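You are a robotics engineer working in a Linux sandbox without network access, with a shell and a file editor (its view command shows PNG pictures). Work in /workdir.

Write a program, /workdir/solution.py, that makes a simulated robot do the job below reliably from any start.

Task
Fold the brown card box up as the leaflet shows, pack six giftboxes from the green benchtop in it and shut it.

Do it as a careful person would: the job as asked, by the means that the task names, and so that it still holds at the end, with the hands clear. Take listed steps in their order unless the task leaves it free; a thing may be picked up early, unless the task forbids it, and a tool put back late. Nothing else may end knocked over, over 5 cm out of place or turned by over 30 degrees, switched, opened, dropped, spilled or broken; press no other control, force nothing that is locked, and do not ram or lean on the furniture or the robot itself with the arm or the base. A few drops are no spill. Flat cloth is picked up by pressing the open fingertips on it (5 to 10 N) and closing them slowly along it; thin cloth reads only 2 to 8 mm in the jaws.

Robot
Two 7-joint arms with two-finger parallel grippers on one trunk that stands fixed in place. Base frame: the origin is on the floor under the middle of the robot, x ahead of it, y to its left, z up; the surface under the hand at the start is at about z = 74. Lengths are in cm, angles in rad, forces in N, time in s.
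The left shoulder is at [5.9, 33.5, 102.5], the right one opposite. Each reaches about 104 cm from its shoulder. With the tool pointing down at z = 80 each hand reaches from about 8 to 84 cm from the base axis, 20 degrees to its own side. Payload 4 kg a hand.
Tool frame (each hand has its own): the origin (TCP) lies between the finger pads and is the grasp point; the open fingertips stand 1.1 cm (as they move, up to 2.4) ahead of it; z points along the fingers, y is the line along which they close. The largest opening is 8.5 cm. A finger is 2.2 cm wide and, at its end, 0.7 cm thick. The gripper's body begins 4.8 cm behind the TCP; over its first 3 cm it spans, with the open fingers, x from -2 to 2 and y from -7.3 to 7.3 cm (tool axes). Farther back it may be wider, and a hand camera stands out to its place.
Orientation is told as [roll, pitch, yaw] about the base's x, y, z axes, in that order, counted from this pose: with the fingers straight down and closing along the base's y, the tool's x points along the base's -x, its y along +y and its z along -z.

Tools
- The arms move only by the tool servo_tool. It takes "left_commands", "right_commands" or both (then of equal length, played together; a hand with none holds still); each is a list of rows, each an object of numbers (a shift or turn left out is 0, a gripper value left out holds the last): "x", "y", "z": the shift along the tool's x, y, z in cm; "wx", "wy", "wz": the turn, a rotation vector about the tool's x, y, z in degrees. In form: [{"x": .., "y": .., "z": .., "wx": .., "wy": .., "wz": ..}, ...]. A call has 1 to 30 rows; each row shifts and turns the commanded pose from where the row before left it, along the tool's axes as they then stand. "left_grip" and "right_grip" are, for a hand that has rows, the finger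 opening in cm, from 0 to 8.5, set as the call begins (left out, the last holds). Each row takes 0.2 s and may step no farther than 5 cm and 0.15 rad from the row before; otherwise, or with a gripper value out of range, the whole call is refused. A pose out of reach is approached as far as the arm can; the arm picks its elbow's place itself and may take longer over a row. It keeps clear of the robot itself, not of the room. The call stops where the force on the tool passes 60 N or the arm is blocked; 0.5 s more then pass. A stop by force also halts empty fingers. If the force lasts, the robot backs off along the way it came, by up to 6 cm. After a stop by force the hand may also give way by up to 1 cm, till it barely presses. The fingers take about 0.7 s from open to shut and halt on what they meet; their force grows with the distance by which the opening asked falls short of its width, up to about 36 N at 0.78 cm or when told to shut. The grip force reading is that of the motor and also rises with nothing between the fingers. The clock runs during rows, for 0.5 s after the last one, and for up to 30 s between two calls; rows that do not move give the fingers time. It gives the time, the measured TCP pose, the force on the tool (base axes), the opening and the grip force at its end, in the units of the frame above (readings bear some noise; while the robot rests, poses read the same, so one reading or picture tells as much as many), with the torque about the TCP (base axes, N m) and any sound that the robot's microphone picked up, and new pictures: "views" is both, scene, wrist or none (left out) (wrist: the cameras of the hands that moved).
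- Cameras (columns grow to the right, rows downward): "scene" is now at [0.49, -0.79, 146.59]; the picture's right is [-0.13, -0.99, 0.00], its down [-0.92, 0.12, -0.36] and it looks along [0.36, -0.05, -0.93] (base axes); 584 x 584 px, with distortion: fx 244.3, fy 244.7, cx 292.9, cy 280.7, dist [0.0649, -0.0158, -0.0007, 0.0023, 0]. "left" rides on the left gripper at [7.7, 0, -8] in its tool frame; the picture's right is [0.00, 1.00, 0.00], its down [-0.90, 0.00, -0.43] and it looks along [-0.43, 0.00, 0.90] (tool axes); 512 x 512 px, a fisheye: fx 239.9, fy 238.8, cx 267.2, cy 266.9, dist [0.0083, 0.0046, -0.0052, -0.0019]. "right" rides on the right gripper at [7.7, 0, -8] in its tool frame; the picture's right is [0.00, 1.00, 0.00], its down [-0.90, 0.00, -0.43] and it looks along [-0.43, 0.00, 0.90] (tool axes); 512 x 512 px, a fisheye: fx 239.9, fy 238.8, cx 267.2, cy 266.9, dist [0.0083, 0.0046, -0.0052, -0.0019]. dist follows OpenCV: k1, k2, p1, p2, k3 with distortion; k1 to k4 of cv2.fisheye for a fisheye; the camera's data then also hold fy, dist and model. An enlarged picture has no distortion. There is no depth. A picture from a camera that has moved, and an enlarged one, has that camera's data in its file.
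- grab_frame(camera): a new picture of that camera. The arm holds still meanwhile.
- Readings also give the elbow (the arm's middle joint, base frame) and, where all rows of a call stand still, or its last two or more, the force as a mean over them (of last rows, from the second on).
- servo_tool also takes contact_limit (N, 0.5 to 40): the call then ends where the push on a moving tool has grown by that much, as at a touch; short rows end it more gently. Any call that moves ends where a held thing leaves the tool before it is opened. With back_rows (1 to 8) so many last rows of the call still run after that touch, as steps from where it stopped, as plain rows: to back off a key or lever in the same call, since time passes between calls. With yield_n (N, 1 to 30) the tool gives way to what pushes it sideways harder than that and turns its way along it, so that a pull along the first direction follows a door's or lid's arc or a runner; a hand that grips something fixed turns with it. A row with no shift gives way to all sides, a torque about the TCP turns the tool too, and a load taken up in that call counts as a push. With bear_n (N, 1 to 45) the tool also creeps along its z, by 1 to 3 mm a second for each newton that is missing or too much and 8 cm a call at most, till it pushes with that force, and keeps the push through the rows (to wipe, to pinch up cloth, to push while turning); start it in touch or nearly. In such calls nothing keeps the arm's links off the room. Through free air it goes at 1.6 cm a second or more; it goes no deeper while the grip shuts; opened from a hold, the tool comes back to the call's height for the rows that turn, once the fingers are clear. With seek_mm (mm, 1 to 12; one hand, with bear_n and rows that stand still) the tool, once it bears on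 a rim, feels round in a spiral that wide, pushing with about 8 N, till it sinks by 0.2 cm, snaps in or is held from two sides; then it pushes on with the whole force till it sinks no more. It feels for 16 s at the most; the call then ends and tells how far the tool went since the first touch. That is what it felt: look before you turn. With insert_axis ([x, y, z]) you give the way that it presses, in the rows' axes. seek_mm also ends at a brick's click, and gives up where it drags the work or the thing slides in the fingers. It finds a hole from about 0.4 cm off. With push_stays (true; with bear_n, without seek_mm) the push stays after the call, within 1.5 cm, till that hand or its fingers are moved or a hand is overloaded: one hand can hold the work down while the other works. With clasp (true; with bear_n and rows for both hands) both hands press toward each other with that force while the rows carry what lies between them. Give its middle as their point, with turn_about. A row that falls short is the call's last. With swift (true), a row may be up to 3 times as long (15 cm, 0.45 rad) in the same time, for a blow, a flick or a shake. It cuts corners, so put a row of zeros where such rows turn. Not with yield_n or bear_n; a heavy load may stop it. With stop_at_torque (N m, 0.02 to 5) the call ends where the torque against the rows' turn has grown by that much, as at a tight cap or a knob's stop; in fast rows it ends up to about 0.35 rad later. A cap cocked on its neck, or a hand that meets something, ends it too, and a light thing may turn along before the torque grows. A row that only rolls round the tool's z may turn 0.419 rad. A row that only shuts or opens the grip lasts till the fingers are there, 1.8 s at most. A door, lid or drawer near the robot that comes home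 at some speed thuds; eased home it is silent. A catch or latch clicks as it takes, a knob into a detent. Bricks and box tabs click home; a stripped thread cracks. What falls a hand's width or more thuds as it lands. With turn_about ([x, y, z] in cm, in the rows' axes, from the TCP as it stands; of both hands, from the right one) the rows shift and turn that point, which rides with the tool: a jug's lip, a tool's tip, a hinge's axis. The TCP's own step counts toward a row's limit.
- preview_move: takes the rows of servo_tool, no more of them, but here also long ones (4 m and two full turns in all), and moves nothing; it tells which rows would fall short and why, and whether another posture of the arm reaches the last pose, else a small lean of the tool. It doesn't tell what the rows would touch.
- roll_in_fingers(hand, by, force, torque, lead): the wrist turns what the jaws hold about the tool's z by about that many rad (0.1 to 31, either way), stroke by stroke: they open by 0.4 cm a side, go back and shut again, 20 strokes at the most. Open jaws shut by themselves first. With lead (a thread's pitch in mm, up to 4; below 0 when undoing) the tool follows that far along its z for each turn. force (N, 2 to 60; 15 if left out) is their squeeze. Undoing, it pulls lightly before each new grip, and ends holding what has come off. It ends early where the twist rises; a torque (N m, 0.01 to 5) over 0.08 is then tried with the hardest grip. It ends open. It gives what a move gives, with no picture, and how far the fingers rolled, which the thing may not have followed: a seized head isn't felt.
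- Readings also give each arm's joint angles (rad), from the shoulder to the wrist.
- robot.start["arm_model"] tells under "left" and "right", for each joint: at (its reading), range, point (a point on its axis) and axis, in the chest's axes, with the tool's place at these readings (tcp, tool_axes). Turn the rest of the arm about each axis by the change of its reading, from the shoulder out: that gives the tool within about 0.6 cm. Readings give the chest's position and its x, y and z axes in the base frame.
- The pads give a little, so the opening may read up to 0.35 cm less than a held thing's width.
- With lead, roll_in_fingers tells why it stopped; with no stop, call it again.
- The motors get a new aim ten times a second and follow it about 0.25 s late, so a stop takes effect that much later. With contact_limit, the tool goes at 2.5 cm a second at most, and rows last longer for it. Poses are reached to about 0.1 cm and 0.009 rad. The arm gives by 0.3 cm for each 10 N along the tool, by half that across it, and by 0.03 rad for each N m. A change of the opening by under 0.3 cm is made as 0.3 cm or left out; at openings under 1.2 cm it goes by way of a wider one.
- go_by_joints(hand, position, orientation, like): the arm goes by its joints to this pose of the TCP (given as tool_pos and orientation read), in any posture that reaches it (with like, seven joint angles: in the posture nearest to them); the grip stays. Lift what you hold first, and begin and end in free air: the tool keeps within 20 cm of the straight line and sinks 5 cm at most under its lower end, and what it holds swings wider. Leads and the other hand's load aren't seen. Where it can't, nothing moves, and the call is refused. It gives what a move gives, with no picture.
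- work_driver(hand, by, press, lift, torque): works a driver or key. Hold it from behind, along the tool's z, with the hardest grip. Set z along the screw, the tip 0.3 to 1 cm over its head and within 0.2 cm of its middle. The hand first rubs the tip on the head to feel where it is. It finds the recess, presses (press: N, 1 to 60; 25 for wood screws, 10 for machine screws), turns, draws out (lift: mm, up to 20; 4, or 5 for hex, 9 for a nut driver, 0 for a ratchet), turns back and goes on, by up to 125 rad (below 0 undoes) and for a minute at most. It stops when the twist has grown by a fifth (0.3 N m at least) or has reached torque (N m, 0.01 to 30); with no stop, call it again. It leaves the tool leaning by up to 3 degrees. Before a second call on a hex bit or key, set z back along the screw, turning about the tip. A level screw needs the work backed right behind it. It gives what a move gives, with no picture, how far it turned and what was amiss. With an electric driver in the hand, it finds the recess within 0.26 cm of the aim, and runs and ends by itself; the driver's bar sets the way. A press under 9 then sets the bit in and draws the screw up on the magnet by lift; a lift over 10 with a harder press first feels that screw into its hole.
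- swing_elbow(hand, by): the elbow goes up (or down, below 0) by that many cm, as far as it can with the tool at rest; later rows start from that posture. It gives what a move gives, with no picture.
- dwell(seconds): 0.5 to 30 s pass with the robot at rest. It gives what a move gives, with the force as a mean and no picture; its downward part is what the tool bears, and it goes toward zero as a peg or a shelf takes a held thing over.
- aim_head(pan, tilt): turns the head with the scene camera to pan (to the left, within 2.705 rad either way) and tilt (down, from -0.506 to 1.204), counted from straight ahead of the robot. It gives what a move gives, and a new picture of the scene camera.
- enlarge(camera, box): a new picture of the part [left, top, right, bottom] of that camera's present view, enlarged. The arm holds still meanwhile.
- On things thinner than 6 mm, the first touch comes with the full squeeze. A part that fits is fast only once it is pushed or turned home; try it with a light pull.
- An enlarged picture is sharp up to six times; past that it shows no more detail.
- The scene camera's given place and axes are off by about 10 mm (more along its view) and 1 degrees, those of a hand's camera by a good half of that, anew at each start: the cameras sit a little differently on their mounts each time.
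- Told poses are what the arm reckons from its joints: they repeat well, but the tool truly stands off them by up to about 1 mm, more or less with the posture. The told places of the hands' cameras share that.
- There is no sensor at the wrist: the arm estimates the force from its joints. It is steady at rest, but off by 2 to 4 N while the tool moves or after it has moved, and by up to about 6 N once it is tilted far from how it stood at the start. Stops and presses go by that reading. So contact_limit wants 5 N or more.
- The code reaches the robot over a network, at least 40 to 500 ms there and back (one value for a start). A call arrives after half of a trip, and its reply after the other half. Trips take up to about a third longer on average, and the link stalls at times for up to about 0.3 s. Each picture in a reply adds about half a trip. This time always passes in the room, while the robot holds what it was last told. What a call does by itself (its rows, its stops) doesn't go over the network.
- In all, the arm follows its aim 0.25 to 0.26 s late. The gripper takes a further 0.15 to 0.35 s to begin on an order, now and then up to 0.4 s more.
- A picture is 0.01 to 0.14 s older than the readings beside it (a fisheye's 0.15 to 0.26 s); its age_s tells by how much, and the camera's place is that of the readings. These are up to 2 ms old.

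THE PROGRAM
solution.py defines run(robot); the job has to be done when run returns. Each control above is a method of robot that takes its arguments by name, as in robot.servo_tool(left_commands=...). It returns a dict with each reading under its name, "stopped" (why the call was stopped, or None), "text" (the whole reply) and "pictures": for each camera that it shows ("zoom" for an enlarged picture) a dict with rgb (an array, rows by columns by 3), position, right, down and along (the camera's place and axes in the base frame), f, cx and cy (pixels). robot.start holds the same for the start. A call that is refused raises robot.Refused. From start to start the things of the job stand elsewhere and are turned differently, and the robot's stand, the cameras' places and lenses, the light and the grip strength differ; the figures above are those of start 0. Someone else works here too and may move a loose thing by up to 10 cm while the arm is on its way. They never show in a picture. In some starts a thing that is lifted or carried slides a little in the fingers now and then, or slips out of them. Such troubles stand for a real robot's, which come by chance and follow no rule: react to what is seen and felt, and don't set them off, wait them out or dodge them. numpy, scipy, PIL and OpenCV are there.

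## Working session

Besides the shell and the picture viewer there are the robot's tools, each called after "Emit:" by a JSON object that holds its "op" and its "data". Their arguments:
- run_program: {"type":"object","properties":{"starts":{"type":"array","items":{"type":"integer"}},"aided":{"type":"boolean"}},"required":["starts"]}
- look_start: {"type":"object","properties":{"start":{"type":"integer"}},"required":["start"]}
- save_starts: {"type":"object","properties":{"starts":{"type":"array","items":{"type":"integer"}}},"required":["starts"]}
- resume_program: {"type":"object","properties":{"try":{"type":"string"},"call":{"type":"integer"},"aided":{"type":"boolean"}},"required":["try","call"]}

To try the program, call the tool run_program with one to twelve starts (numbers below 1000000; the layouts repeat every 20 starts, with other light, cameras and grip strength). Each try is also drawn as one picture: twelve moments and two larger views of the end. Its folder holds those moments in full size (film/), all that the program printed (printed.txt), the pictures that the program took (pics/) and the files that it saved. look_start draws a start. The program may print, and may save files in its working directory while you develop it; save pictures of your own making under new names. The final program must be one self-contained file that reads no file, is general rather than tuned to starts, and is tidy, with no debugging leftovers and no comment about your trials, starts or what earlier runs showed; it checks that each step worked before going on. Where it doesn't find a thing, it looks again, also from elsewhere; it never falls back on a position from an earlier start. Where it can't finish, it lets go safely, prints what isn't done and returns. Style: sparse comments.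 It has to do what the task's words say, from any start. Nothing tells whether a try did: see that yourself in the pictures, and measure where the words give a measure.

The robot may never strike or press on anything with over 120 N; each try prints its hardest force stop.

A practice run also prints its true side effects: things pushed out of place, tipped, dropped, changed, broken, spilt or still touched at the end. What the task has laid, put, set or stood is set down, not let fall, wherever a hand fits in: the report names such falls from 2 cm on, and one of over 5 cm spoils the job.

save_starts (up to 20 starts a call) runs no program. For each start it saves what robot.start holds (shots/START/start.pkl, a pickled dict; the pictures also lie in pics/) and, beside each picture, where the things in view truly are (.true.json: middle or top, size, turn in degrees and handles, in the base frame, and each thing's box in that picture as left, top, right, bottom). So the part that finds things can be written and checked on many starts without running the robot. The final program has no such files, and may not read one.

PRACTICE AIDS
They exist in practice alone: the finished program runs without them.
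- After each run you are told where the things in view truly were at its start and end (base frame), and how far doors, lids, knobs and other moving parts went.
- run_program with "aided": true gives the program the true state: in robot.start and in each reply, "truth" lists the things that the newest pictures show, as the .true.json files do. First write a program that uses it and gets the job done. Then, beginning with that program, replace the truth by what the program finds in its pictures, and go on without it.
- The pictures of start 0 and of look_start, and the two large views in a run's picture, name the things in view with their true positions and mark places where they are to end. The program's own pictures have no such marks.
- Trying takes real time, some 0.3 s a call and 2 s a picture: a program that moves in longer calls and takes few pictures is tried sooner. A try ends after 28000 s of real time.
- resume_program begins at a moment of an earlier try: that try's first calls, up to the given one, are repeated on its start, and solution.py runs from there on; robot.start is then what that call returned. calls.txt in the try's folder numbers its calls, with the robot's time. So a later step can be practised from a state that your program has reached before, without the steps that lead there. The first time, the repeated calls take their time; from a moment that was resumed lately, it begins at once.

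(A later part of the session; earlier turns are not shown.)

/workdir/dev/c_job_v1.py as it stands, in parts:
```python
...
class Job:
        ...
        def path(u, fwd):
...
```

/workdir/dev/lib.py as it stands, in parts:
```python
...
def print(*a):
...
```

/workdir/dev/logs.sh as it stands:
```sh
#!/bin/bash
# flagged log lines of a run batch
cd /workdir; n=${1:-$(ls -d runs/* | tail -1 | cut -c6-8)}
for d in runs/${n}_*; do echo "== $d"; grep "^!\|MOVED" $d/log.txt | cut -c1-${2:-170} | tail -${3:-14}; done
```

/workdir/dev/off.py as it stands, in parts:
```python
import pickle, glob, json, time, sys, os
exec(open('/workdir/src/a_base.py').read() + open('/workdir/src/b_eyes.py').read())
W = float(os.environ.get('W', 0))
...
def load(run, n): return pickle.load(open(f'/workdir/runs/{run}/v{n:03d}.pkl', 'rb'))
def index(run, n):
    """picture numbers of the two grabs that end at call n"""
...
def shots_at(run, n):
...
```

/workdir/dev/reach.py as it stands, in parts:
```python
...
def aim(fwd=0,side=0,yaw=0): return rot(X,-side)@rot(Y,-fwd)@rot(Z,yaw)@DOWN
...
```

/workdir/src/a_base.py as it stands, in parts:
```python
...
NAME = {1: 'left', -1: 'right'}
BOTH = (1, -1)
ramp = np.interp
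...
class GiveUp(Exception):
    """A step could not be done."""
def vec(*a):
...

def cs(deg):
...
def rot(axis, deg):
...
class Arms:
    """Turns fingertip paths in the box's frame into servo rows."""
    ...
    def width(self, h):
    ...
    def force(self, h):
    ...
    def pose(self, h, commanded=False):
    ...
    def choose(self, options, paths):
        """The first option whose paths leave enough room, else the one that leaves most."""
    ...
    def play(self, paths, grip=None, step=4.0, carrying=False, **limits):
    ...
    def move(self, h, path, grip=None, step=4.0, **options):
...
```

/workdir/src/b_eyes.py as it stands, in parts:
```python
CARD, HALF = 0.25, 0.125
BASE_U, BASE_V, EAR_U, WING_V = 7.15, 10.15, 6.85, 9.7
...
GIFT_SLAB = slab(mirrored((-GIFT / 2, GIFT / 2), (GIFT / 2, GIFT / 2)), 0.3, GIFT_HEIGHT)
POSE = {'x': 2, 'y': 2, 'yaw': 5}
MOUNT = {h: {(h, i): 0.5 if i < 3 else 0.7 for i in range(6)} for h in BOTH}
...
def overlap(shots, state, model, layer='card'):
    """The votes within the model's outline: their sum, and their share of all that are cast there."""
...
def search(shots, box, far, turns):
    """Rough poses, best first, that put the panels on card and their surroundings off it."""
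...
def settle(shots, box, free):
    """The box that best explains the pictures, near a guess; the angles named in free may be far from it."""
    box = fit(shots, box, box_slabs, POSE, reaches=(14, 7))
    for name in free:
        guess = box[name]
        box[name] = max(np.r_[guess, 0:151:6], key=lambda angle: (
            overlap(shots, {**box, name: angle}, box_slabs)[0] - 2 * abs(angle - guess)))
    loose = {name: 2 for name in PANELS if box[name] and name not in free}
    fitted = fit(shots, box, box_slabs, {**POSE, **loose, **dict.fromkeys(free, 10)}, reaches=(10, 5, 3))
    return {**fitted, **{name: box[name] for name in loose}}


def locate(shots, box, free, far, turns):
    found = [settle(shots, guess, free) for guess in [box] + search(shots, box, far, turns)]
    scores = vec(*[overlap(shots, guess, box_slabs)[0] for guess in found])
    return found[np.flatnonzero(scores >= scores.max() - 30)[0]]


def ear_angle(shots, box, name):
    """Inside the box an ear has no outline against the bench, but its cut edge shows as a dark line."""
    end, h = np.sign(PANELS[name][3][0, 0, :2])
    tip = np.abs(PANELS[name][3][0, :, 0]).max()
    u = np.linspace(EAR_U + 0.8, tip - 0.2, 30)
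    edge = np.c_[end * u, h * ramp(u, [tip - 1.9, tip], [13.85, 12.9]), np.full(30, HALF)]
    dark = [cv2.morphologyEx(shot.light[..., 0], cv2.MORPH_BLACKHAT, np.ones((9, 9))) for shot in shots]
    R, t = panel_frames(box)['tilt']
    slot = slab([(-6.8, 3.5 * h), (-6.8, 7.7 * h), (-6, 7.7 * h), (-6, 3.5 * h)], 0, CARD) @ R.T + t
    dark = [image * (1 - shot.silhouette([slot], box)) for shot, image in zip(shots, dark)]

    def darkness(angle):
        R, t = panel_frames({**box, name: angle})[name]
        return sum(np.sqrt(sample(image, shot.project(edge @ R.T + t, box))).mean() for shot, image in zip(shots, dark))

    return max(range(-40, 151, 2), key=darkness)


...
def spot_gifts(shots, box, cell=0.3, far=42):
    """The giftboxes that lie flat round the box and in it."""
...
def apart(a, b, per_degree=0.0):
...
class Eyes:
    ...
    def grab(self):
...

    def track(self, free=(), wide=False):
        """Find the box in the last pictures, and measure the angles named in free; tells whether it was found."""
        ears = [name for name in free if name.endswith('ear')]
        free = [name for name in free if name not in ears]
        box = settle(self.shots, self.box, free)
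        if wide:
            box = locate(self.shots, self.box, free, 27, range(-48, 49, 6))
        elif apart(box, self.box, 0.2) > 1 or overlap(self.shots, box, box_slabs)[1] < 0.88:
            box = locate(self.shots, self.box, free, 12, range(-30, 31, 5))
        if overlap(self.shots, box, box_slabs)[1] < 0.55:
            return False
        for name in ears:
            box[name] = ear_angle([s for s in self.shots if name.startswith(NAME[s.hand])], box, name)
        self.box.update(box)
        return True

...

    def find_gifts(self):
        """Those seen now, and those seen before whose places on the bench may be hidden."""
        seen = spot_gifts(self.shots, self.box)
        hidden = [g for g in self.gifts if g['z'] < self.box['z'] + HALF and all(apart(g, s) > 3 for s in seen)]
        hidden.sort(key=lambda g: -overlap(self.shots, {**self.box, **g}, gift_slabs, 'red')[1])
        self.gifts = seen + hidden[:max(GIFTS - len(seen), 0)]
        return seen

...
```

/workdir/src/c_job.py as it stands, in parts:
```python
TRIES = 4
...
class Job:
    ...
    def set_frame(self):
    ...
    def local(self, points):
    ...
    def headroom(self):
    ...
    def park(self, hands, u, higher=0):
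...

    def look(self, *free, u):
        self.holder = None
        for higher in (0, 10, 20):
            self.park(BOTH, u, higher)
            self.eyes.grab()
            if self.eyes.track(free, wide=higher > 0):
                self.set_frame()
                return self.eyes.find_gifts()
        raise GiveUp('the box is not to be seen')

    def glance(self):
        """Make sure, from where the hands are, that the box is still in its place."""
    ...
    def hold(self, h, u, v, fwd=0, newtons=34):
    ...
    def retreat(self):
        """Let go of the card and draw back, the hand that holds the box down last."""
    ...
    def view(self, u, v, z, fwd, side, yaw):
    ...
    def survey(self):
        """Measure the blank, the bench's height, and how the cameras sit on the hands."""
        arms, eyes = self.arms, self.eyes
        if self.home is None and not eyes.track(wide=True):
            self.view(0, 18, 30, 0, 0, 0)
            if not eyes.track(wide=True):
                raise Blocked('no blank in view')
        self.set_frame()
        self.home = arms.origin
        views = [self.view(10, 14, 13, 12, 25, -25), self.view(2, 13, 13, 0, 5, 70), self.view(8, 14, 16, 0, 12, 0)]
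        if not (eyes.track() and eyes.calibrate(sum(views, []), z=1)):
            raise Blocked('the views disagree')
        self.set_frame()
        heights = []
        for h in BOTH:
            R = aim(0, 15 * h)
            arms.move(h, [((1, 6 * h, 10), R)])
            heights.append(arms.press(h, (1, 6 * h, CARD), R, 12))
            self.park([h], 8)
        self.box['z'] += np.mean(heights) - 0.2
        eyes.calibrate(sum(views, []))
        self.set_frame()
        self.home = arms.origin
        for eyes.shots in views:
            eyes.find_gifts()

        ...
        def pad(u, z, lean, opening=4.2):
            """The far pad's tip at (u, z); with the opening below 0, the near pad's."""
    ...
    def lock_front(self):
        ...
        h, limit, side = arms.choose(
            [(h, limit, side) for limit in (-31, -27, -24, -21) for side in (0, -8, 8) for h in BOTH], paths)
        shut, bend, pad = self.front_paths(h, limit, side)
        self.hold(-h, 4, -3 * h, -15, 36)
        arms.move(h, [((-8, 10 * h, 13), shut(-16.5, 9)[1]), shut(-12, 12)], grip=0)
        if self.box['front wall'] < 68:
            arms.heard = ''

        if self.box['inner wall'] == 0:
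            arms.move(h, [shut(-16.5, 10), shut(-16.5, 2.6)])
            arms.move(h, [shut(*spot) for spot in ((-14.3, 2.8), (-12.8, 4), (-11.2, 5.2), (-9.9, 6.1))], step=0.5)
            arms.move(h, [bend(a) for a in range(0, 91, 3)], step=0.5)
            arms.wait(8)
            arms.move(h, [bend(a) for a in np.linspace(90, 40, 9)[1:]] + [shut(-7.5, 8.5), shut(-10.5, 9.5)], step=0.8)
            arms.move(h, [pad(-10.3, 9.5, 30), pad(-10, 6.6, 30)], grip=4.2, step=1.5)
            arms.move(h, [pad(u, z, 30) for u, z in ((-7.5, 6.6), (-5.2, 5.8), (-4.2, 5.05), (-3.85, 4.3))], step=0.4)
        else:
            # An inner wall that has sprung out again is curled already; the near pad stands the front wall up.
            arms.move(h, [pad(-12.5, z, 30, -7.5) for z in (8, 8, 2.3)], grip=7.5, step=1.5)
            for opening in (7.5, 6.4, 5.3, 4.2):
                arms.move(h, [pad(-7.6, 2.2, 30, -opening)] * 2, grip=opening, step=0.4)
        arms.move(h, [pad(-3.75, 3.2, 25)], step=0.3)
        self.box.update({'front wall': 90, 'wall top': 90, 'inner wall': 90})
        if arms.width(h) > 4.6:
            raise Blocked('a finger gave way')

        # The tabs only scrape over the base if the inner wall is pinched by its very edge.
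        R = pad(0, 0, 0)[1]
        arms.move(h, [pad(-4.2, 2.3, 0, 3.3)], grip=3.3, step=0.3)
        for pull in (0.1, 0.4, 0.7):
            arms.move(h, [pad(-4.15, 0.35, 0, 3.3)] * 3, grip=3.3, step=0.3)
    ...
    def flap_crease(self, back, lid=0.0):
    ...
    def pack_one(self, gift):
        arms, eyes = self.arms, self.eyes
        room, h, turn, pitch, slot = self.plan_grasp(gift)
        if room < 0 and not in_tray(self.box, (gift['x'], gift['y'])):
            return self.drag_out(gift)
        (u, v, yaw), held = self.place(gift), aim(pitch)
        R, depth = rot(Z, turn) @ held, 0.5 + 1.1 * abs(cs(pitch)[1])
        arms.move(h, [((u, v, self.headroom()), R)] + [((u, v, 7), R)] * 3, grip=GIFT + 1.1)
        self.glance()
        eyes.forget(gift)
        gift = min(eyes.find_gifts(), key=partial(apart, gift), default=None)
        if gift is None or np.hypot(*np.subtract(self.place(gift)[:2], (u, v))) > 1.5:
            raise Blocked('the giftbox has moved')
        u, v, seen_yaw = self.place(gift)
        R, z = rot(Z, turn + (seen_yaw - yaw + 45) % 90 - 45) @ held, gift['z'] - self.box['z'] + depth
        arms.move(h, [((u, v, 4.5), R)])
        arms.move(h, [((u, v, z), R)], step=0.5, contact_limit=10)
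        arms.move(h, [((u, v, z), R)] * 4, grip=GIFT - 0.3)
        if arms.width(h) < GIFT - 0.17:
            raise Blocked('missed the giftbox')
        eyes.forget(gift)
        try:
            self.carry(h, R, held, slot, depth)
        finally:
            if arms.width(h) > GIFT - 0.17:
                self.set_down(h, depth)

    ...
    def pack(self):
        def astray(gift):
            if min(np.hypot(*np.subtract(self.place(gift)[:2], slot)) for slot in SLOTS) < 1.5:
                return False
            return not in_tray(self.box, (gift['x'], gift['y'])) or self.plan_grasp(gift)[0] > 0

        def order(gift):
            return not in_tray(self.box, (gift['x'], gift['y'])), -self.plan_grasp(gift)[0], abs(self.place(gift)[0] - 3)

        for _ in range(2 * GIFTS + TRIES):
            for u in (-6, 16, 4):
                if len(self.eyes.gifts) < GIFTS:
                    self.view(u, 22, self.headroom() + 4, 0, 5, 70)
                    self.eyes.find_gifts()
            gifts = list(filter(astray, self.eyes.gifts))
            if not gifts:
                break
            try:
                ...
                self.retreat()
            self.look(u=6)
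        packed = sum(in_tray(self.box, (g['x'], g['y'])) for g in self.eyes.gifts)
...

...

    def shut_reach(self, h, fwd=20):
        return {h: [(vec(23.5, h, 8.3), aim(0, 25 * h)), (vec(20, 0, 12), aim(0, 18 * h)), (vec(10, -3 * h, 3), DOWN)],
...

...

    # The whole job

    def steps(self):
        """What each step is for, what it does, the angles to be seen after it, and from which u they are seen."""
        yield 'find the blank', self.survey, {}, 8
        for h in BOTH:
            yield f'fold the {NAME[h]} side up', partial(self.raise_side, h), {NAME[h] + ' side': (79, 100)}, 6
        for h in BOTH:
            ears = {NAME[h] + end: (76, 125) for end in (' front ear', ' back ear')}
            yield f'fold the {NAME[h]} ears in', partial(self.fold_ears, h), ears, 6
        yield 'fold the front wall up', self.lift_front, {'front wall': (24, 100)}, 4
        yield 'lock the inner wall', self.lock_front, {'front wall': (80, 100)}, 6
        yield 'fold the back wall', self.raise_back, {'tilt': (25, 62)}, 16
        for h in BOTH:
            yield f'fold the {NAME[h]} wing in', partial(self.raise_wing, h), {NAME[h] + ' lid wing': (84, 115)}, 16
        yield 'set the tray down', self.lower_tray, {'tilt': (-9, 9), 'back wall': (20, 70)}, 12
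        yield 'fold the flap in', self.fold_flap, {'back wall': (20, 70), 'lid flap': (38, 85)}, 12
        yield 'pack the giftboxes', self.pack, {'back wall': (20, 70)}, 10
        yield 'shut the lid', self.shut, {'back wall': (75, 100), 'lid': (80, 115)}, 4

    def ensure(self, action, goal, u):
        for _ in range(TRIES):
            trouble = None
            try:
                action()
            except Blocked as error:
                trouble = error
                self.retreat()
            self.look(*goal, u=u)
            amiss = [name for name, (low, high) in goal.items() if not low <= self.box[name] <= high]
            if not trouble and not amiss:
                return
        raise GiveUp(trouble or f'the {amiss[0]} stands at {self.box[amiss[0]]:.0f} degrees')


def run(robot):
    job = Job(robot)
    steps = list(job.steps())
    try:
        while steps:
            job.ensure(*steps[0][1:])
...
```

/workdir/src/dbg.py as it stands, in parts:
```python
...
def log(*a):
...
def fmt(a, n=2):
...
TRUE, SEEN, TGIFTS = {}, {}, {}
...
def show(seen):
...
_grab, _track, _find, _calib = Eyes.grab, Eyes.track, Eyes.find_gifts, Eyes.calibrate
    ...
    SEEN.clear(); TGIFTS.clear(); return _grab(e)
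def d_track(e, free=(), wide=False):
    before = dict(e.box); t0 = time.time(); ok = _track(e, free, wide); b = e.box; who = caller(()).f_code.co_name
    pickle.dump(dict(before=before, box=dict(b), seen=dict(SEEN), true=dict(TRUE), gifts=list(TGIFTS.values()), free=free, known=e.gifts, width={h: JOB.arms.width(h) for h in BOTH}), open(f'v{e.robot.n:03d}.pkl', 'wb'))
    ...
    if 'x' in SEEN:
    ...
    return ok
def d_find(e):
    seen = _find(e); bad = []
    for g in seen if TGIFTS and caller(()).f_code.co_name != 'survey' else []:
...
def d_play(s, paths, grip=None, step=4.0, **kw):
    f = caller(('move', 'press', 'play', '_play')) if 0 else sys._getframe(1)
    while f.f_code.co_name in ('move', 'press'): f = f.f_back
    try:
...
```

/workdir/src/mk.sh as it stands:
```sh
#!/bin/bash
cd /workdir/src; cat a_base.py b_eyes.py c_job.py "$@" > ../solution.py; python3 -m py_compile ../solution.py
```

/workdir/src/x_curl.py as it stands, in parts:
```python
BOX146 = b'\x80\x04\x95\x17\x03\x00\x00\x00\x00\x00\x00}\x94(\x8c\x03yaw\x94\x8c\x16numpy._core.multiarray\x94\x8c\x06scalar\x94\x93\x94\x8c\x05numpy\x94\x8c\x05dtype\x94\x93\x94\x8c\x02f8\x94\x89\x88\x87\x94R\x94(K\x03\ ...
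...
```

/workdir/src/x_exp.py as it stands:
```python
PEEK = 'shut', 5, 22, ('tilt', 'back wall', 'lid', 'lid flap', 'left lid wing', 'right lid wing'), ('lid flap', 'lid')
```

```bash
cd /workdir; cp src/c_job.py dev/c_job_v2.py; python3 - <<'E'
s=open('src/c_job.py').read()
a=s.index("    def shut_reach("); b=s.index("    # The whole job")
s=s[:a]+'''    def clamp(self, h, rise, gap=0.0):
        """The open hand with one pad behind the back wall and the other fingertip on the lid."""
        turn = rot(Y, rise + 6.5)
        return vec(BASE_U + HALF + gap, -3 * h, 3.1) + turn @ vec(-4.25, 0, 0.19), turn @ aim(0, 10 * h, 90 * h)

    def shut_reach(self, h, fwd=20):
        return {h: [(vec(23.5, h, 8.3), aim(0, 25 * h)), (vec(20, 0, 12), aim(0, 18 * h)), self.clamp(h, 20, 3)],
                -h: [(vec(-7.8, -1.5 * h, 4), aim(fwd, -12 * h)), (vec(-11, -3 * h, 11), aim(12, -20 * h))]}

    def shut(self):
        arms = self.arms
        h, fwd = arms.choose([(h, fwd) for fwd in (20, 12) for h in BOTH], self.shut_reach)
        holding, tucking, clamp = aim(fwd, -12 * h), aim(12, -20 * h), partial(self.clamp, h)
        lid, flap = self.box['lid'], min(self.box['lid flap'], 60)
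        slope = min(self.box['back wall'] + lid, 140)

        def behind(a):
            back, R = min(a - lid, 90), aim(ramp(a, [60, 100], [0, -5]), 25 * h)
            c, s = cs(max(a, 90) - 90)
            return self.flap_crease(back, a - back) + 1.8 * vec(s, 0, -c) + HALF * vec(c, 0, s) + vec(1.1, h, 0), R

        def on_flap(rise, bend, gap=0.0):
            c, s = cs(rise - bend)
            spot = self.flap_crease(90, 90 - rise) + 1.7 * vec(-c, 0, s) + (HALF + gap) * vec(s, 0, c)
            return spot + tucking[:, 0] * 1.1 - 3 * h * Y

        # One hand holds the tray by its front wall while the other swings the lid over.
        arms.move(-h, [((-7.7, -12 * h, self.headroom()), holding)] + [((-7.7, -1.5 * h, 7), holding)] * 3, grip=0)
        self.glance()
        arms.move(-h, [((-7.7, -1.5 * h, 4.8), holding)])
        arms.move(-h, [((-7.9, -1.5 * h, 3.1), holding)] * 2, step=0.2)
        self.holder = -h
        tip, R = behind(slope)
        arms.move(h, [(tip + vec(1.6, 5 * h, 10), R), (tip + vec(1.6, 0, 6), R), (tip + vec(1.6, 0, -0.3), R)], grip=0)
        arms.move(h, [behind(a) for a in np.linspace(slope, 152, 32)], step=1.2)

        # The first keeps the lid down by its flap while the other changes its hold.
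        self.holder = None
        arms.move(-h, [((-7.9, -1.5 * h, 5), holding), ((-10.8, -3 * h, 6), tucking), ((-11, -3 * h, 11), tucking),
                       (on_flap(28, flap, 1.4), tucking)], step=2)
        arms.move(-h, [(on_flap(28, flap), tucking), (on_flap(19, flap + 5), tucking)], step=0.3)
        tip, R = behind(152)
        over, turn = clamp(20, 3)
        arms.move(h, [(tip + vec(1, 0, 3), R), ((8, h, 14), R), (over + 6 * Z, turn)])
        arms.move(h, [(over + 5 * Z, turn)] * 3 + [clamp(20, 1.2)], grip=8.5, step=1.5)
        arms.move(h, [clamp(20), clamp(17)], step=0.3)

        # The flap is pushed in till it clears the front wall, and led down behind it.
        give = vec(0, 0, 0)
        for rise, bend in ((17, 70), (17, 82), (17, 92), (17, 99), (17, 101), (14.5, 101), (12, 100), (10, 98)):
            tip = on_flap(rise, bend) + give
            arms.play({-h: [(tip, tucking)] * 2, h: [clamp(rise)] * 2}, step=0.3)
            give = tip - arms.pose(-h)[0] + X * (arms.pose(h)[0] - clamp(rise)[0])
        tip = arms.pose(-h)[0]
        arms.move(-h, [(tip + vec(-2.5, 0, 0.5), tucking), (tip + vec(-3, 0, 3), tucking)], step=0.3)
        arms.move(h, [clamp(rise) for rise in np.linspace(9, -2, 12)] + [clamp(-2)] * 2)
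        tip, R = clamp(3, 1)
        arms.move(h, [clamp(3, 0.5), (tip + 6 * Z, R)], step=1)
        self.box.update({'back wall': 87, 'lid': 93, 'lid flap': 87})

'''+s[b:]
s=s.replace("""            arms.move(h, [pad(u, z, 30) for u, z in ((-7.5, 6.6), (-5.2, 5.8), (-4.2, 5.05), (-3.85, 4.3))], step=0.4)
""","""            arms.move(h, [pad(u, z, 30) for u, z in ((-7.5, 6.6), (-5.2, 5.8), (-4.2, 5.05), (-3.85, 4.3))], step=0.4)
            arms.move(h, [pad(-3.75, 3.2, 25)], step=0.3)
""")
a=s.index("            arms.move(h, [pad(-12.5, z, 30, -7.5)"); b=s.index("        self.box.update({'front wall': 90, 'wall top': 90")
s=s[:a]+'''            arms.move(h, [pad(-11, z, 30, -4.2) for z in (8, 8, 8, 3)], grip=4.2, step=1.5)
            arms.move(h, [pad(u, z, 30, -4.2) for u, z in ((-9.3, 3), (-8.2, 3.4), (-7.1, 3.55))], step=0.3)
            arms.move(h, [pad(-7.1, 3.55, 30, -3.3)] * 2 + [pad(-7.25, 3.4, 0, -3.3)], grip=3.3, step=0.3)
'''+s[b:]
open('src/c_job.py','w').write(s)
E
cat > src/x_peek.py <<'E'

_pl = Arms.play
CNT = [0]
def x_play(s, paths, grip=None, step=4.0, **o):
    f = sys._getframe(1)
    if f.f_code.co_name == 'move': f = f.f_back
    _pl(s, paths, grip, step, **o)
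    if f.f_code.co_name == PEEK[0]:
        CNT[0] += 1
        if CNT[0] >= PEEK[1]:
            JOB.eyes.grab()
            d = JOB.local(vec(SEEN.get('x', 0), SEEN.get('y', 0), 0))
            log(f'!{CNT[0]} [{s.robot.n}]', *[f'{fmt(s.pose(h)[0][::2], 2)} w{s.width(h):.1f} F{fmt(s.force(h), 0)}' for h in paths], f'box{fmt(d[:2], 2)}{SEEN.get("yaw", 0) - JOB.box["yaw"]:+.0f}', show({k: v for k, v in SEEN.items() if k in PEEK[3]}), *[f'{k[:6]}{fmt(JOB.local(vec(*c))[::2])}' for k, c in MID.items() if k in PEEK[4]])
        if CNT[0] == PEEK[2]: raise GiveUp('x')
MID = {}
_rt = read_truth
def read_truth(r):
    _rt(r)
    for t in r.get('truth', []):
        if 'now' in t: MID[t['name'][15:]] = t['centre']
Arms.play = x_play
E
sed -i "s/while f.f_code.co_name in ('move', 'press'): f = f.f_back/while f.f_code.co_name in ('move', 'press', 'x_play'): f = f.f_back/" src/dbg.py
echo "PEEK = 'shut', 7, 99, ('back wall', 'lid', 'lid flap'), ('lid flap',)" > src/x_exp.py
src/mk.sh dbg.py x_res.py x_peek.py x_exp.py; cat dev/reach.py | head -40
```

```text
import sys; sys.path.insert(0,'/workdir/dev')
import numpy as np, itertools
from lib import rot,cs,V,DOWN,tip_len,X,Y,Z
from builtins import print
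LAY=[(42.2,2.9,-1),(38.3,-2.6,16),(44.3,9.2,-3),(51.9,-7.4,-11),(48.1,-3.3,-6),(39.4,-1.3,21),(38.1,7,-21),(43,8.8,10),(49.4,-4.4,6),(55.6,6.5,-4),(35.6,-7.8,10),(49,-8.2,11),(50.3,2.7,-15),(37.5,0,6),(53.5,8,-9),(51,4.5,-20),(38.1,6,-11),(38.5,0,-10),(47.1,-13.1,27),(35.1,-9,-13)]
def margins(sg,p,R):
    S=V(5.9,33.5*sg,102.5); w=p-31*R[:,2]; d=np.linalg.norm(w-S); e=(w-S)/d
    a=np.clip((42.1**2-31.4**2+d*d)/(2*d),-42,42); r=np.sqrt(42.1**2-a*a)
    up=Z-e*e[2]; up/=np.linalg.norm(up); sd=np.cross(e,up)
    bend=min(np.arccos(np.clip((w-(S+a*e+r*(np.cos(f)*up+np.sin(f)*sd)))@R[:,2]/31.4,-1,1)) for f in (-.5,0,.5))
    return d-24.3,72.5-d,(2.04-bend)*25,min(np.hypot(*w[:2]),np.hypot(*(p-15*R[:,2])[:2])-3)-12
def aim(fwd=0,side=0,yaw=0): return rot(X,-side)@rot(Y,-fwd)@rot(Z,yaw)@DOWN
def M(lay,poses):
    B=rot(Z,lay[2]); o=V(lay[0],lay[1],74)
    m=np.array([margins(sg,o+B@V(*t)-2.4*(B@R)[:,2],B@R) for sg,t,R in poses])
    return m.min(),'nfbm'[np.unravel_index(m.argmin(),m.shape)[1]]
def best(lay,f,opts,want=4):
    r=[(M(lay,f(*o)),o) for o in opts]
    ok=[x for x in r if x[0][0]>=want]
    (m,k),o=ok[0] if ok else max(r,key=lambda x:x[0][0])
    return f'{m:4.1f}{k}{o}'.replace(' ','')
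def side(sg): return lambda u,p:[(sg,(u,sg*15.6,.4),aim(p,20*sg)),(sg,(u,sg*13,2.5),aim(p,30*sg)),(sg,(u,sg*15.3,0),aim(p)),(sg,(u,sg*7.3,2),aim(p,20*sg)),(-sg,(u,-sg*4,0),aim(p,-20*sg))]
def ear(sg): return lambda s:[(sg,(su*u,sg*v,.6),aim(0,-sg*max(s,t))) for su in (1,-1) for u,v,t in ((10,12.8,0),(9,8,0),(4,7.5,8))]
def tiltp(su,a,lean,sh,up,deep=1.3):
    piv=V(su*7.15,0,.125); Q=rot(Y,su*a)
    return [(sg,piv+Q@(V(up,sg*10.15,deep)-piv)+V(sh,0,0),Q@aim(su*lean)) for sg in (1,-1)]
def down(lean,sh): return sum([tiltp(-1,a,lean,sh*a/72,0) for a in (0,25,50,72)],[])
def back(lean,sh,up): return sum([tiltp(1,a,lean,sh*min(1,a/50),up) for a in (0,25,50,70,88)],[])
def front(sg,l0,s): return [(sg,t,aim(l,s*sg,90*sg)) for t,l in (((-16.5,0,2.6),l0),((-12.8,0,4),min(25,l0+8)),((-8.3,0,7),25),((-11.3,0,5),30),((-6.5,0,1),0))]+[(-sg,(4,-3*sg,0),aim(-15,-20*sg))]
def wing(sh): return sum([[(sg,(17.5+sh,sg*14,0),aim()),(sg,(17.5+sh,sg*7,2),aim(0,10*sg)),(-sg,(17.5+sh,-sg*3,0),aim(0,-20*sg))] for sg in (1,-1)],[])
def flap(sg,sh,s): return [(sg,(20+sh,0,12),rot(Y,-t)@aim(0,s*sg,90*sg)) for t in (0,52)]
def shut(sg,sh,f): return [(-sg,(-7.8+sh,-1.5*sg,4),aim(f,-12*sg)),(-sg,(-11.5+sh,-3*sg,11),aim(12,-20*sg)),(sg,(23.5+sh,sg,8.3),aim(0,25*sg)),(sg,(-2+sh,sg,9.5),aim(-5,25*sg)),(sg,(10+sh,-3*sg,3),aim())]
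if __name__=='__main__':
  for k,L in enumerate(LAY):
    so=[(0,0),(3,0),(3,-10),(-3,0),(-3,10)]
    print(k,L,'side',best(L,side(1),so),best(L,side(-1),so),'ear',best(L,ear(1),[(0,),(8,),(14,)]),best(L,ear(-1),[(0,),(8,),(14,)]),
      'down',best(L,down,[(l,s) for l in (30,20,40,10,50) for s in (8,4,0,12)]),'front',best(L,front,[(sg,l,s) for l in (25,15,5) for s in (0,-8,8) for sg in (1,-1)]),
      'back',best(L,back,[(l,s,u) for s in (-8,-12,-16,-20) for l in (35,45,25,15) for u in (1,4)]),'wing',best(L,wing,[(-8,),(-12,),(-16,)]),
      'flap',best(L,flap,[(sg,sh,s) for sh in (0,-4,-7) for s in (0,15) for sg in (1,-1)]),'shut',best(L,shut,[(sg,sh,f) for sh in (0,-4,-7) for f in (20,12) for sg in (1,-1)]))
```

Emit:
{"op": "resume_program", "data": {"try": "048_start3", "call": 332, "aided": true}}

```text
start 3: the program ran to its end; ended at 724 s after 57 calls; force stops 0; side effects: none; picture: runs/050_start3/film.png
truly, at the start (base frame, cm): brown card box middle [51.9, -7.4, 74.1], turned -101.0 degrees; giftbox middle [49.1, 14.9, 74.8], turned -68.0 degrees; brown card box inside top [52.1, -7.4, 74.3], turned -101.0 degrees; giftbox middle [68.2, 7.6, 74.8], turned -95.0 degrees; giftbox middle [38.8, 15.4, 74.8], turned -97.0 degrees; giftbox middle [61.5, -26.5, 74.8], turned -87.0 degrees; giftbox middle [46.7, -25.7, 74.8], turned -110.0 degrees; giftbox middle [57.7, -32.7, 74.8], turned -94.0 degrees; brown card box left side middle [54.1, 4.5, 74.1], turned to 0.0 degrees (shut 90.0, open 0.0); brown card box left front ear middle [45.0, 6.2, 74.1], turned to 0.0 degrees (shut 90.0, open 0.0); brown card box left back ear middle [63.0, 2.9, 74.1], turned to 0.0 degrees (shut 90.0, open 0.0); brown card box front wall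 middle [42.9, -5.7, 74.1], turned to -0.0 degrees (shut 90.0, open 0.0); brown card box wall top middle [40.7, -5.3, 74.1], turned to -0.0 degrees (shut 90.0, open 0.0); brown card box back wall middle [60.9, -9.0, 74.1], turned to -0.0 degrees (shut 90.0, open 0.0); brown card box left lid wing middle [71.6, 0.3, 74.1], turned to 0.0 degrees (shut 90.0, open 0.0); brown card box inner wall middle [38.5, -4.9, 74.1], turned to 0.0 degrees (shut 90.0, open 0.0)
truly, at the end (base frame, cm): brown card box inside top [51.0, -7.9, 74.3], turned -99.0 degrees; brown card box right lid wing middle [49.9, -17.4, 76.4], turned to 94.4 degrees (shut 90.0, open 0.0); brown card box right side middle [49.3, -17.9, 76.1], turned to 90.4 degrees (shut 90.0, open 0.0); brown card box left lid wing middle [52.8, 1.5, 76.4], turned to 94.2 degrees (shut 90.0, open 0.0); brown card box left side middle [52.4, 2.1, 76.1], turned to 90.0 degrees (shut 90.0, open 0.0); brown card box lid middle [51.6, -8.0, 77.9], turned to 94.7 degrees (shut 90.0, open 0.0); brown card box back wall middle [58.1, -9.0, 76.1], turned to 86.9 degrees (shut 90.0, open 0.0); brown card box wall top middle [44.1, -6.9, 78.1], turned to 84.7 degrees (shut 90.0, open 0.0); brown card box lid flap middle [44.9, -7.0, 76.1], turned to 84.6 degrees (shut 90.0, open 0.0); brown card box inner wall middle [44.5, -6.9, 76.2], turned to 94.2 degrees (shut 90.0, open 0.0); brown card box front wall middle [43.8, -6.8, 76.1], turned to 89.2 degrees (shut 90.0, open 0.0); green earring card middle [51.9, -48.4, 77.5], turned -90.0 degrees; yellow earring card middle [57.7, -48.4, 77.5], turned -90.0 degrees; yellow earring card middle [63.5, -48.4, 77.5], turned -90.0 degrees; red earring card middle [51.9, -55.0,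 77.5], turned -90.0 degrees; green earring card middle [57.7, -55.0, 77.5], turned -90.0 degrees
truly, parts that move: brown card box left side turns from 90 (shut) to 0 (open) degrees: 0 at the start, 0 to 90.1 on the way, 90 at the end; brown card box left front ear turns from 90 (shut) to 0 (open) degrees: 0 at the start, 0 to 89.5 on the way, 89.5 at the end; brown card box left back ear turns from 90 (shut) to 0 (open) degrees: 0 at the start, 0 to 90 on the way, 89.3 at the end; brown card box front wall turns from 90 (shut) to 0 (open) degrees: -0 at the start, -0 to 90.4 on the way, 89.2 at the end; brown card box wall top turns from 90 (shut) to 0 (open) degrees: -0 at the start, -0 to 84.7 on the way, 84.7 at the end; brown card box back wall turns from 90 (shut) to 0 (open) degrees: -0 at the start, -0 to 90.6 on the way, 86.9 at the end; brown card box left lid wing turns from 90 (shut) to 0 (open) degrees: 0 at the start, 0 to 94.9 on the way, 94.2 at the end; brown card box inner wall turns from 90 (shut) to 0 (open) degrees: 0 at the start, 0 to 94.3 on the way, 94.2 at the end
```

```bash
cd /workdir; dev/logs.sh 050 200 30
```

```text
== runs/050_start3
!7 [344] (-7.97 7.39) w0.0 F(-1 -2 2) box(0.19 0.14)-1 B:?/71/50 lid fl(-6.60 7.48)
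!8 [347] (6.60 11.18) w0.0 F(2 -2 -0) box(0.19 0.14)-1 B:91/71/50 lid fl(-6.60 7.58)
!9 [350] (4.82 5.24) w8.5 F(4 -1 1) box(0.19 0.14)-1 B:91/71/50 lid fl(-6.60 7.58)
!10 [353] (3.59 5.11) w8.5 F(2 0 0) box(0.09 0.12)-0 B:91/72/48 lid fl(-6.78 7.38)
!11 [356] (-7.77 6.43) w0.0 F(-3 -1 4) (3.61 5.04) w8.5 F(4 -1 -2) box(0.19 0.14)-0 B:90/76/57 lid fl(-6.68 6.48)
!12 [359] (-7.44 6.23) w0.0 F(-5 -2 3) (3.72 5.04) w8.5 F(6 -1 -2) box(0.19 0.14)-1 B:89/76/68 lid fl(-6.30 6.28)
!13 [362] (-6.98 6.03) w0.0 F(-7 -1 3) (3.82 5.05) w8.5 F(7 -1 -2) box(0.18 0.24)-2 B:87/78/80 lid fl(-5.90 6.18)
!14 [365] (-6.72 5.98) w0.0 F(-8 -0 3) (3.89 5.04) w8.5 F(8 -1 -2) box(0.19 0.14)-2 B:85/80/87 lid fl(-5.59 6.08)
!15 [368] (-6.53 6.08) w0.0 F(-9 1 3) (3.92 5.03) w8.5 F(9 -1 -2) box(0.29 0.15)-1 B:85/80/92 lid fl(-5.38 6.18)
!16 [371] (-6.49 5.47) w0.0 F(-9 -0 3) (3.90 4.87) w8.5 F(8 -1 -2) box(0.29 0.15)-1 B:85/82/96 lid fl(-5.38 5.58)
!17 [374] (-6.61 4.81) w0.0 F(-8 1 2) (3.76 4.78) w8.5 F(9 -2 -2) box(0.29 0.15)-1 B:86/84/97 lid fl(-5.48 4.98)
!18 [377] (-6.67 4.44) w0.0 F(-8 1 2) (3.68 4.63) w8.5 F(10 -1 -0) box(0.18 0.24)-1 B:86/86/97 lid fl(-5.59 4.58)
!19 [380] (-9.62 7.47) w0.0 F(-2 0 -1) box(-0.23 0.28)-1 B:86/85/89 lid fl(-6.20 4.68)
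!20 [383] (3.23 3.78) w8.5 F(1 1 3) box(-0.23 0.28)-1 B:87/95/? lid fl(-6.20 4.68)
!21 [386] (4.24 10.16) w8.5 F(2 -0 -1) box(-0.23 0.28)-1 B:87/95/85 lid fl(-6.30 2.18)
!DONE 389 calls 111s S:90/90 EF:90/90 EB:89/89 F:89/85/94 B:87/95/85 W:94/94
```

```bash
cd /workdir
python3 - <<'E'
s=open('src/b_eyes.py').read()
a=s.index("    def track(self"); b=s.index("        if overlap(self.shots, box, box_slabs)[1] < 0.55:")
s=s[:a]+'''    def explain(self, guess, free, wide):
        if wide:
            return locate(self.shots, guess, free, 27, range(-48, 49, 6))
        box = settle(self.shots, guess, free)
        if apart(box, guess, 0.2) > 1 or overlap(self.shots, box, box_slabs)[1] < 0.88:
            return locate(self.shots, guess, free, 12, range(-30, 31, 5))
        return box

    def track(self, free=(), wide=False, sprung=None):
        """Find the box in the last pictures, and measure the angles named in free; tells whether it was found.

        sprung holds the angles that the box has instead if the last fold has not held.
        """
        ears = [name for name in free if name.endswith('ear')]
        guesses = [self.box, {**self.box, **sprung}] if sprung else [self.box]
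        box = best_of(self.shots, [self.explain(guess, [n for n in free if n not in ears], wide) for guess in guesses])
'''+s[b:]
a=s.index("def locate(shots"); b=s.index("def ear_angle")
s=s[:a]+'''def best_of(shots, boxes):
    """The first of the boxes that explains the pictures about as well as any."""
    scores = vec(*[overlap(shots, box, box_slabs)[0] for box in boxes])
    return boxes[np.flatnonzero(scores >= scores.max() - 30)[0]]


def locate(shots, box, free, far, turns):
    return best_of(shots, [settle(shots, guess, free) for guess in [box] + search(shots, box, far, turns)])


'''+s[b:]
open('src/b_eyes.py','w').write(s)
E
cat > dev/t9.py <<'E'
import sys; sys.path.insert(0, '/workdir/dev')
from off import *
class E(Eyes):
    def __init__(s, shots, box): s.shots, s.box, s.gifts = shots, dict(box), []
def test(run, n, free, sprung, **over):
    st = load(run, n); shots = shots_at(run, n); before = {**st['before'], **over}
    for g in (before, {**before, **sprung}):
        t = time.time(); b = E(shots, before).explain(g, free, False)
        print(run, n, 'sum %.0f sh %.2f' % overlap(shots, b, box_slabs), 'err %.2f %.2f %.1f' % tuple(b[k] - st['seen'].get(k, np.nan) for k in ('x', 'y', 'yaw')), {k: (round(b[k]), st['seen'].get(k)) for k in free}, '%.1fs' % (time.time() - t))
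L = {'back wall': 52, 'lid': 50, 'lid flap': 42}; F = {'front wall': 51, 'wall top': 57, 'inner wall': 54}
for r, n in (('048_start3', 360), ('048_start3', 388), ('048_start3', 416), ('050_start3', 389)): test(r, n, ['back wall', 'lid', 'lid flap'], L)
for r, n in (('046_start3', 190), ('048_start3', 149)): test(r, n, ['front wall'], F)
E
python3 dev/t9.py
```

```text
048_start3 360 sum 41933 sh 0.90 err -0.36 -0.16 0.8 {'back wall': (41, None), 'lid': (71, 50.8), 'lid flap': (95, 38.9)} 2.5s
048_start3 360 sum 45938 sh 0.97 err -0.05 -0.22 0.8 {'back wall': (60, None), 'lid': (50, 50.8), 'lid flap': (47, 38.9)} 2.5s
048_start3 388 sum 45295 sh 0.90 err -0.29 -0.09 0.8 {'back wall': (49, None), 'lid': (61, 50.5), 'lid flap': (89, 37.1)} 2.4s
048_start3 388 sum 49010 sh 0.92 err -0.06 -0.17 0.7 {'back wall': (58, None), 'lid': (51, 50.5), 'lid flap': (-5, 37.1)} 2.4s
048_start3 416 sum 50085 sh 0.97 err 0.01 -0.16 0.6 {'back wall': (84, None), 'lid': (82, 82.3), 'lid flap': (69, None)} 0.4s
048_start3 416 sum 46994 sh 0.96 err 0.20 -0.22 0.7 {'back wall': (136, None), 'lid': (165, 82.3), 'lid flap': (90, None)} 0.4s
050_start3 389 sum 47387 sh 0.97 err -0.01 -0.14 0.7 {'back wall': (86, 86.9), 'lid': (92, 94.7), 'lid flap': (87, None)} 0.4s
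050_start3 389 sum 46321 sh 0.95 err 0.03 -0.15 0.8 {'back wall': (134, 86.9), 'lid': (166, 94.7), 'lid flap': (90, None)} 0.4s
046_start3 190 sum 75491 sh 0.98 err -1.53 0.04 0.2 {'front wall': (76, None)} 0.2s
046_start3 190 sum 76708 sh 0.99 err -0.17 -0.18 0.2 {'front wall': (47, None)} 1.4s
048_start3 149 sum 75481 sh 0.99 err 0.08 -0.17 0.3 {'front wall': (88, None)} 0.2s
048_start3 149 sum 74028 sh 0.97 err 1.86 -0.48 0.4 {'front wall': (56, None)} 1.4s
```

```bash
cd /workdir; python3 - <<'E'
s=open('src/b_eyes.py').read()
s=s.replace("def track(self, free=(), wide=False, sprung=None):","def track(self, free=(), wide=False, sprung=()):")
s=s.replace("sprung holds the angles that the box has instead if the last fold has not held.","sprung lists the angles that the box may have instead, if the last fold has not held.")
s=s.replace("guesses = [self.box, {**self.box, **sprung}] if sprung else [self.box]","guesses = [self.box] + [{**self.box, **angles} for angles in sprung]")
s=s.replace("np.r_[guess, 0:151:6]","np.r_[guess, 0:STOPS.get(name, 150) + 1:6]")
s=s.replace("POSE = {'x': 2","STOPS = {'tilt': 90, 'front wall': 96, 'back wall': 96, 'lid': 102}\nPOSE = {'x': 2")
s=s.replace("def find_gifts(self):","def find_gifts(self, shots):")
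s=s.replace("seen = spot_gifts(self.shots, self.box)","seen = spot_gifts(shots, self.box)")
s=s.replace("hidden.sort(key=lambda g: -overlap(self.shots,","hidden.sort(key=lambda g: -overlap(shots,")
open('src/b_eyes.py','w').write(s)
s=open('src/c_job.py').read()
s=s.replace("""        for eyes.shots in views:
            eyes.find_gifts()""","""        for shots in views:
            eyes.find_gifts(shots)""")
s=s.replace("""    def look(self, *free, u):
        self.holder = None
        for higher in (0, 10, 20):
            self.park(BOTH, u, higher)
            self.eyes.grab()
            if self.eyes.track(free, wide=higher > 0):
                self.set_frame()
                return self.eyes.find_gifts()""","""    def look(self, u, free=(), sprung=()):
        self.holder = None
        for higher in (0, 10, 20):
            self.park(BOTH, u, higher)
            shots = self.eyes.grab()
            if self.eyes.track(free, higher > 0, sprung):
                self.set_frame()
                return self.eyes.find_gifts(shots)""")
s=s.replace("min(eyes.find_gifts(), key","min(eyes.find_gifts(eyes.shots), key")
s=s.replace("""                    self.view(u, 22, self.headroom() + 4, 0, 5, 70)
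                    self.eyes.find_gifts()""","""                    self.eyes.find_gifts(self.view(u, 22, self.headroom() + 4, 0, 5, 70))""")
s=s.replace("self.look(u=6)","self.look(6)")
s=s.replace("if self.box['inner wall'] == 0:","if self.box['inner wall'] < 30:")
s=s.replace("""        tip = arms.pose(-h)[0]
        arms.move(-h, [(tip + vec(-2.5""","""        self.box.update({'back wall': 87, 'lid': 93, 'lid flap': 87})
        tip = arms.pose(-h)[0]
        arms.move(-h, [(tip + vec(-2.5""")
s=s.replace("""(tip + 6 * Z, R)], step=1)
        self.box.update({'back wall': 87, 'lid': 93, 'lid flap': 87})
""","""(tip + 6 * Z, R)], step=1)
""")
a=s.index("    def steps(self):"); b=s.index("def run(robot)")
s=s[:a]+'''    def steps(self):
        """Each step's aim and action, from which u it is checked, the angles to be seen, and how it may spring back."""
        yield 'find the blank', self.survey, 8, {}
        for h in BOTH:
            yield f'fold the {NAME[h]} side up', partial(self.raise_side, h), 6, {NAME[h] + ' side': (79, 100)}
        for h in BOTH:
            ears = {NAME[h] + end: (76, 125) for end in (' front ear', ' back ear')}
            yield f'fold the {NAME[h]} ears in', partial(self.fold_ears, h), 6, ears
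        yield 'fold the front wall up', self.lift_front, 4, {'front wall': (24, 100)}
        yield 'lock the inner wall', self.lock_front, 6, {'front wall': (80, 100)}, [
            {'front wall': 51, 'wall top': 57, 'inner wall': angle} for angle in (54, 9)]
        yield 'fold the back wall', self.raise_back, 16, {'tilt': (25, 62)}
        for h in BOTH:
            yield f'fold the {NAME[h]} wing in', partial(self.raise_wing, h), 16, {NAME[h] + ' lid wing': (84, 115)}
        yield 'set the tray down', self.lower_tray, 12, {'tilt': (-9, 9), 'back wall': (20, 70)}
        yield 'fold the flap in', self.fold_flap, 12, {'back wall': (20, 70), 'lid flap': (38, 85)}
        yield 'pack the giftboxes', self.pack, 10, {'back wall': (20, 70)}
        yield 'shut the lid', self.shut, 4, {'back wall + lid': (173, 190)}, [{'back wall': 55, 'lid': 50, 'lid flap': 42}]

    def ensure(self, action, u, goal, sprung=()):
        for _ in range(TRIES):
            trouble = None
            try:
                action()
            except Blocked as error:
                trouble = error
                self.retreat()
            self.look(u, [name for names in goal for name in names.split(' + ')], sprung)
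            for names, (low, high) in goal.items():
                angle = sum(self.box[name] for name in names.split(' + '))
                if not low <= angle <= high:
                    trouble = trouble or f'{names} at {angle:.0f} degrees'
            if not trouble:
                return
        raise GiveUp(trouble)


'''+s[b:]
open('src/c_job.py','w').write(s)
s=open('src/dbg.py').read()
s=s.replace("def d_track(e, free=(), wide=False):","def d_track(e, free=(), wide=False, sprung=()):").replace("_track(e, free, wide)","_track(e, free, wide, sprung)")
s=s.replace("def d_find(e):\n    seen = _find(e)","def d_find(e, shots):\n    seen = _find(e, shots)")
open('src/dbg.py','w').write(s)
E
python3 src/res.py 042_start3 6 6; echo "PEEK = 'lock_front', 3, 99, ('front wall', 'wall top', 'inner wall'), ()" > src/x_exp.py; src/mk.sh dbg.py x_res.py x_curl.py x_peek.py x_exp.py; python3 - <<'E'
import pickle
exec(open('/workdir/src/x_curl.py').read().split('\n')[0] if open('/workdir/src/x_curl.py').read().startswith('BOX') else open('/workdir/src/x_curl.py').read().split('\n')[1])
print({k: round(float(v),1) for k,v in pickle.loads(BOX146).items() if isinstance(k,str)})
E
```

```text
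resume at call 111
{'yaw': -9.3, 'tilt': 0.0, 'front wall': 42.9, 'wall top': 90.0, 'inner wall': 90.0, 'back wall': 0.0, 'lid': 0.0, 'lid flap': 0.0, 'left side': 89.0, 'left front ear': 84.0, 'left back ear': 90.0, 'left lid wing': 0.0, 'right side': 89.0, 'right front ear': 88.0, 'right back ear': 88.0, 'right lid wing': 0.0, 'x': 50.9, 'y': -7.7, 'z': 73.9}
```

Emit:
{"op": "resume_program", "data": {"try": "042_start3", "call": 146, "aided": true}}

```text
start 3: the program ran to its end; ended at 398 s after 52 calls; force stops 1, the hardest at 60 N; side effects: none; picture: runs/051_start3/film.png
truly, at the start (base frame, cm): brown card box middle [51.9, -7.4, 74.1], turned -101.0 degrees; giftbox middle [49.1, 14.9, 74.8], turned -68.0 degrees; brown card box inside top [52.1, -7.4, 74.3], turned -101.0 degrees; giftbox middle [68.2, 7.6, 74.8], turned -95.0 degrees; giftbox middle [38.8, 15.4, 74.8], turned -97.0 degrees; giftbox middle [61.5, -26.5, 74.8], turned -87.0 degrees; giftbox middle [46.7, -25.7, 74.8], turned -110.0 degrees; giftbox middle [57.7, -32.7, 74.8], turned -94.0 degrees; brown card box left side middle [54.1, 4.5, 74.1], turned to 0.0 degrees (shut 90.0, open 0.0); brown card box left front ear middle [45.0, 6.2, 74.1], turned to 0.0 degrees (shut 90.0, open 0.0); brown card box left back ear middle [63.0, 2.9, 74.1], turned to 0.0 degrees (shut 90.0, open 0.0); brown card box front wall middle [42.9, -5.7, 74.1], turned to -0.0 degrees (shut 90.0, open 0.0); brown card box wall top middle [40.7, -5.3, 74.1], turned to -0.0 degrees (shut 90.0, open 0.0); brown card box back wall middle [60.9, -9.0, 74.1], turned to -0.0 degrees (shut 90.0, open 0.0); brown card box left lid wing middle [71.6, 0.3, 74.1], turned to 0.0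 degrees (shut 90.0, open 0.0); brown card box inner wall middle [38.5, -4.9, 74.1], turned to 0.0 degrees (shut 90.0, open 0.0)
truly, at the end (base frame, cm): brown card box middle [50.6, -7.6, 74.1], turned -100.0 degrees; giftbox middle [49.1, 14.9, 74.8], turned -68.0 degrees; brown card box inside top [50.8, -7.7, 74.3], turned -100.0 degrees; giftbox middle [68.2, 7.6, 74.8], turned -95.0 degrees; giftbox middle [38.8, 15.4, 74.8], turned -97.0 degrees; giftbox middle [61.5, -26.5, 74.8], turned -87.0 degrees; giftbox middle [46.7, -25.7, 74.8], turned -110.0 degrees; giftbox middle [57.7, -32.7, 74.8], turned -94.0 degrees; brown card box right back ear middle [56.3, -16.7, 76.1], turned to 83.2 degrees (shut 90.0, open 0.0); brown card box right side middle [48.9, -17.7, 76.1], turned to 88.9 degrees (shut 90.0, open 0.0); brown card box left back ear middle [58.7, -0.9, 76.1], turned to 87.9 degrees (shut 90.0, open 0.0); brown card box left side middle [52.3, 2.4, 76.1], turned to 89.0 degrees (shut 90.0, open 0.0); brown card box right lid wing middle [66.5, -21.6, 74.2], turned to 0.0 degrees (shut 90.0, open 0.0); brown card box left lid wing middle [70.2, 0.4, 74.2], turned to 0.0 degrees (shut 90.0, open 0.0); brown card box back wall middle [59.6, -9.2, 74.2], turned to 0.0 degrees (shut 90.0, open 0.0); brown card box wall top middle [43.8, -6.5, 78.1], turned to 88.2 degrees (shut 90.0, open 0.0)
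truly, parts that move: brown card box left side turns from 90 (shut) to 0 (open) degrees: 0 at the start, 0 to 150.5 on the way, 89 at the end; brown card box left front ear turns from 90 (shut) to 0 (open) degrees: 0 at the start, -45.1 to 152.3 on the way, 89.5 at the end; brown card box left back ear turns from 90 (shut) to 0 (open) degrees: 0 at the start, -45.1 to 151.2 on the way, 87.9 at the end; brown card box front wall turns from 90 (shut) to 0 (open) degrees: -0 at the start, -0 to 90.7 on the way, 89.2 at the end; brown card box wall top turns from 90 (shut) to 0 (open) degrees: -0 at the start, -0 to 98.2 on the way, 88.2 at the end; brown card box back wall turns from 90 (shut) to 0 (open) degrees: -0 at the start, -0.7 to 1.5 on the way, 0 at the end; brown card box left lid wing turns from 90 (shut) to 0 (open) degrees: 0 at the start, 0 to 0 on the way, 0 at the end; brown card box inner wall turns from 90 (shut) to 0 (open) degrees: 0 at the start, 0 to 108.9 on the way, 90.8 at the end
```

```bash
cd /workdir; dev/logs.sh 051 160 30
```

```text
== runs/051_start3
!3 [158] (-5.35 4.68) w4.2 F(-4 -2 2) box(0.22 0.14)-1 F:87/58/54
!4 [161] (-5.62 3.46) w3.4 F(-3 -1 -0) box(0.22 0.14)-1 F:86/60/56
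!5 [164] (-5.80 2.33) w3.2 F(2 0 2) box(0.22 0.14)-1 F:85/70/66
!6 [167] (-5.69 0.37) w3.2 F(1 -1 -0) box(0.22 0.14)-1 F:86/72/72
!7 [170] (-5.92 0.37) w2.6 F(2 -1 -2) box(0.22 0.14)-1 F:87/69/86
!8 [174] (-6.36 0.42) w2.0 F(3 -3 -4) box(0.12 0.13)-1 F:88/78/89
!9 [177] (-6.41 0.40) w1.6 F(6 -3 -2) box(0.10 0.23)-1 F:89/74/97
!10 [180] (-6.72 0.45) w1.0 F(6 -3 -2) box(0.10 0.23)-1 F:90/71/109
!11 [183] (-6.76 0.76) w1.3 F(0 -1 -3) box(0.10 0.23)-1 F:90/76/103
!12 [186] (-6.80 7.06) w2.4 F(-1 -2 -1) box(0.10 0.23)-1 F:89/78/101
!13 [189] (-6.49 4.89) w0.0 F(-1 -2 -0) box(0.20 0.24)-1 F:89/78/101
!14 [192] (-6.39 4.21) w0.0 F(-5 4 23) box(0.20 0.24)-1 F:91/88/91
!15 [195] (-6.54 7.10) w0.0 F(-0 -0 -0) box(0.20 0.24)-1 F:89/88/91
!DONE 198 calls 107s S:89/89 EF:90/90 EB:88/83 F:89/88/91
```

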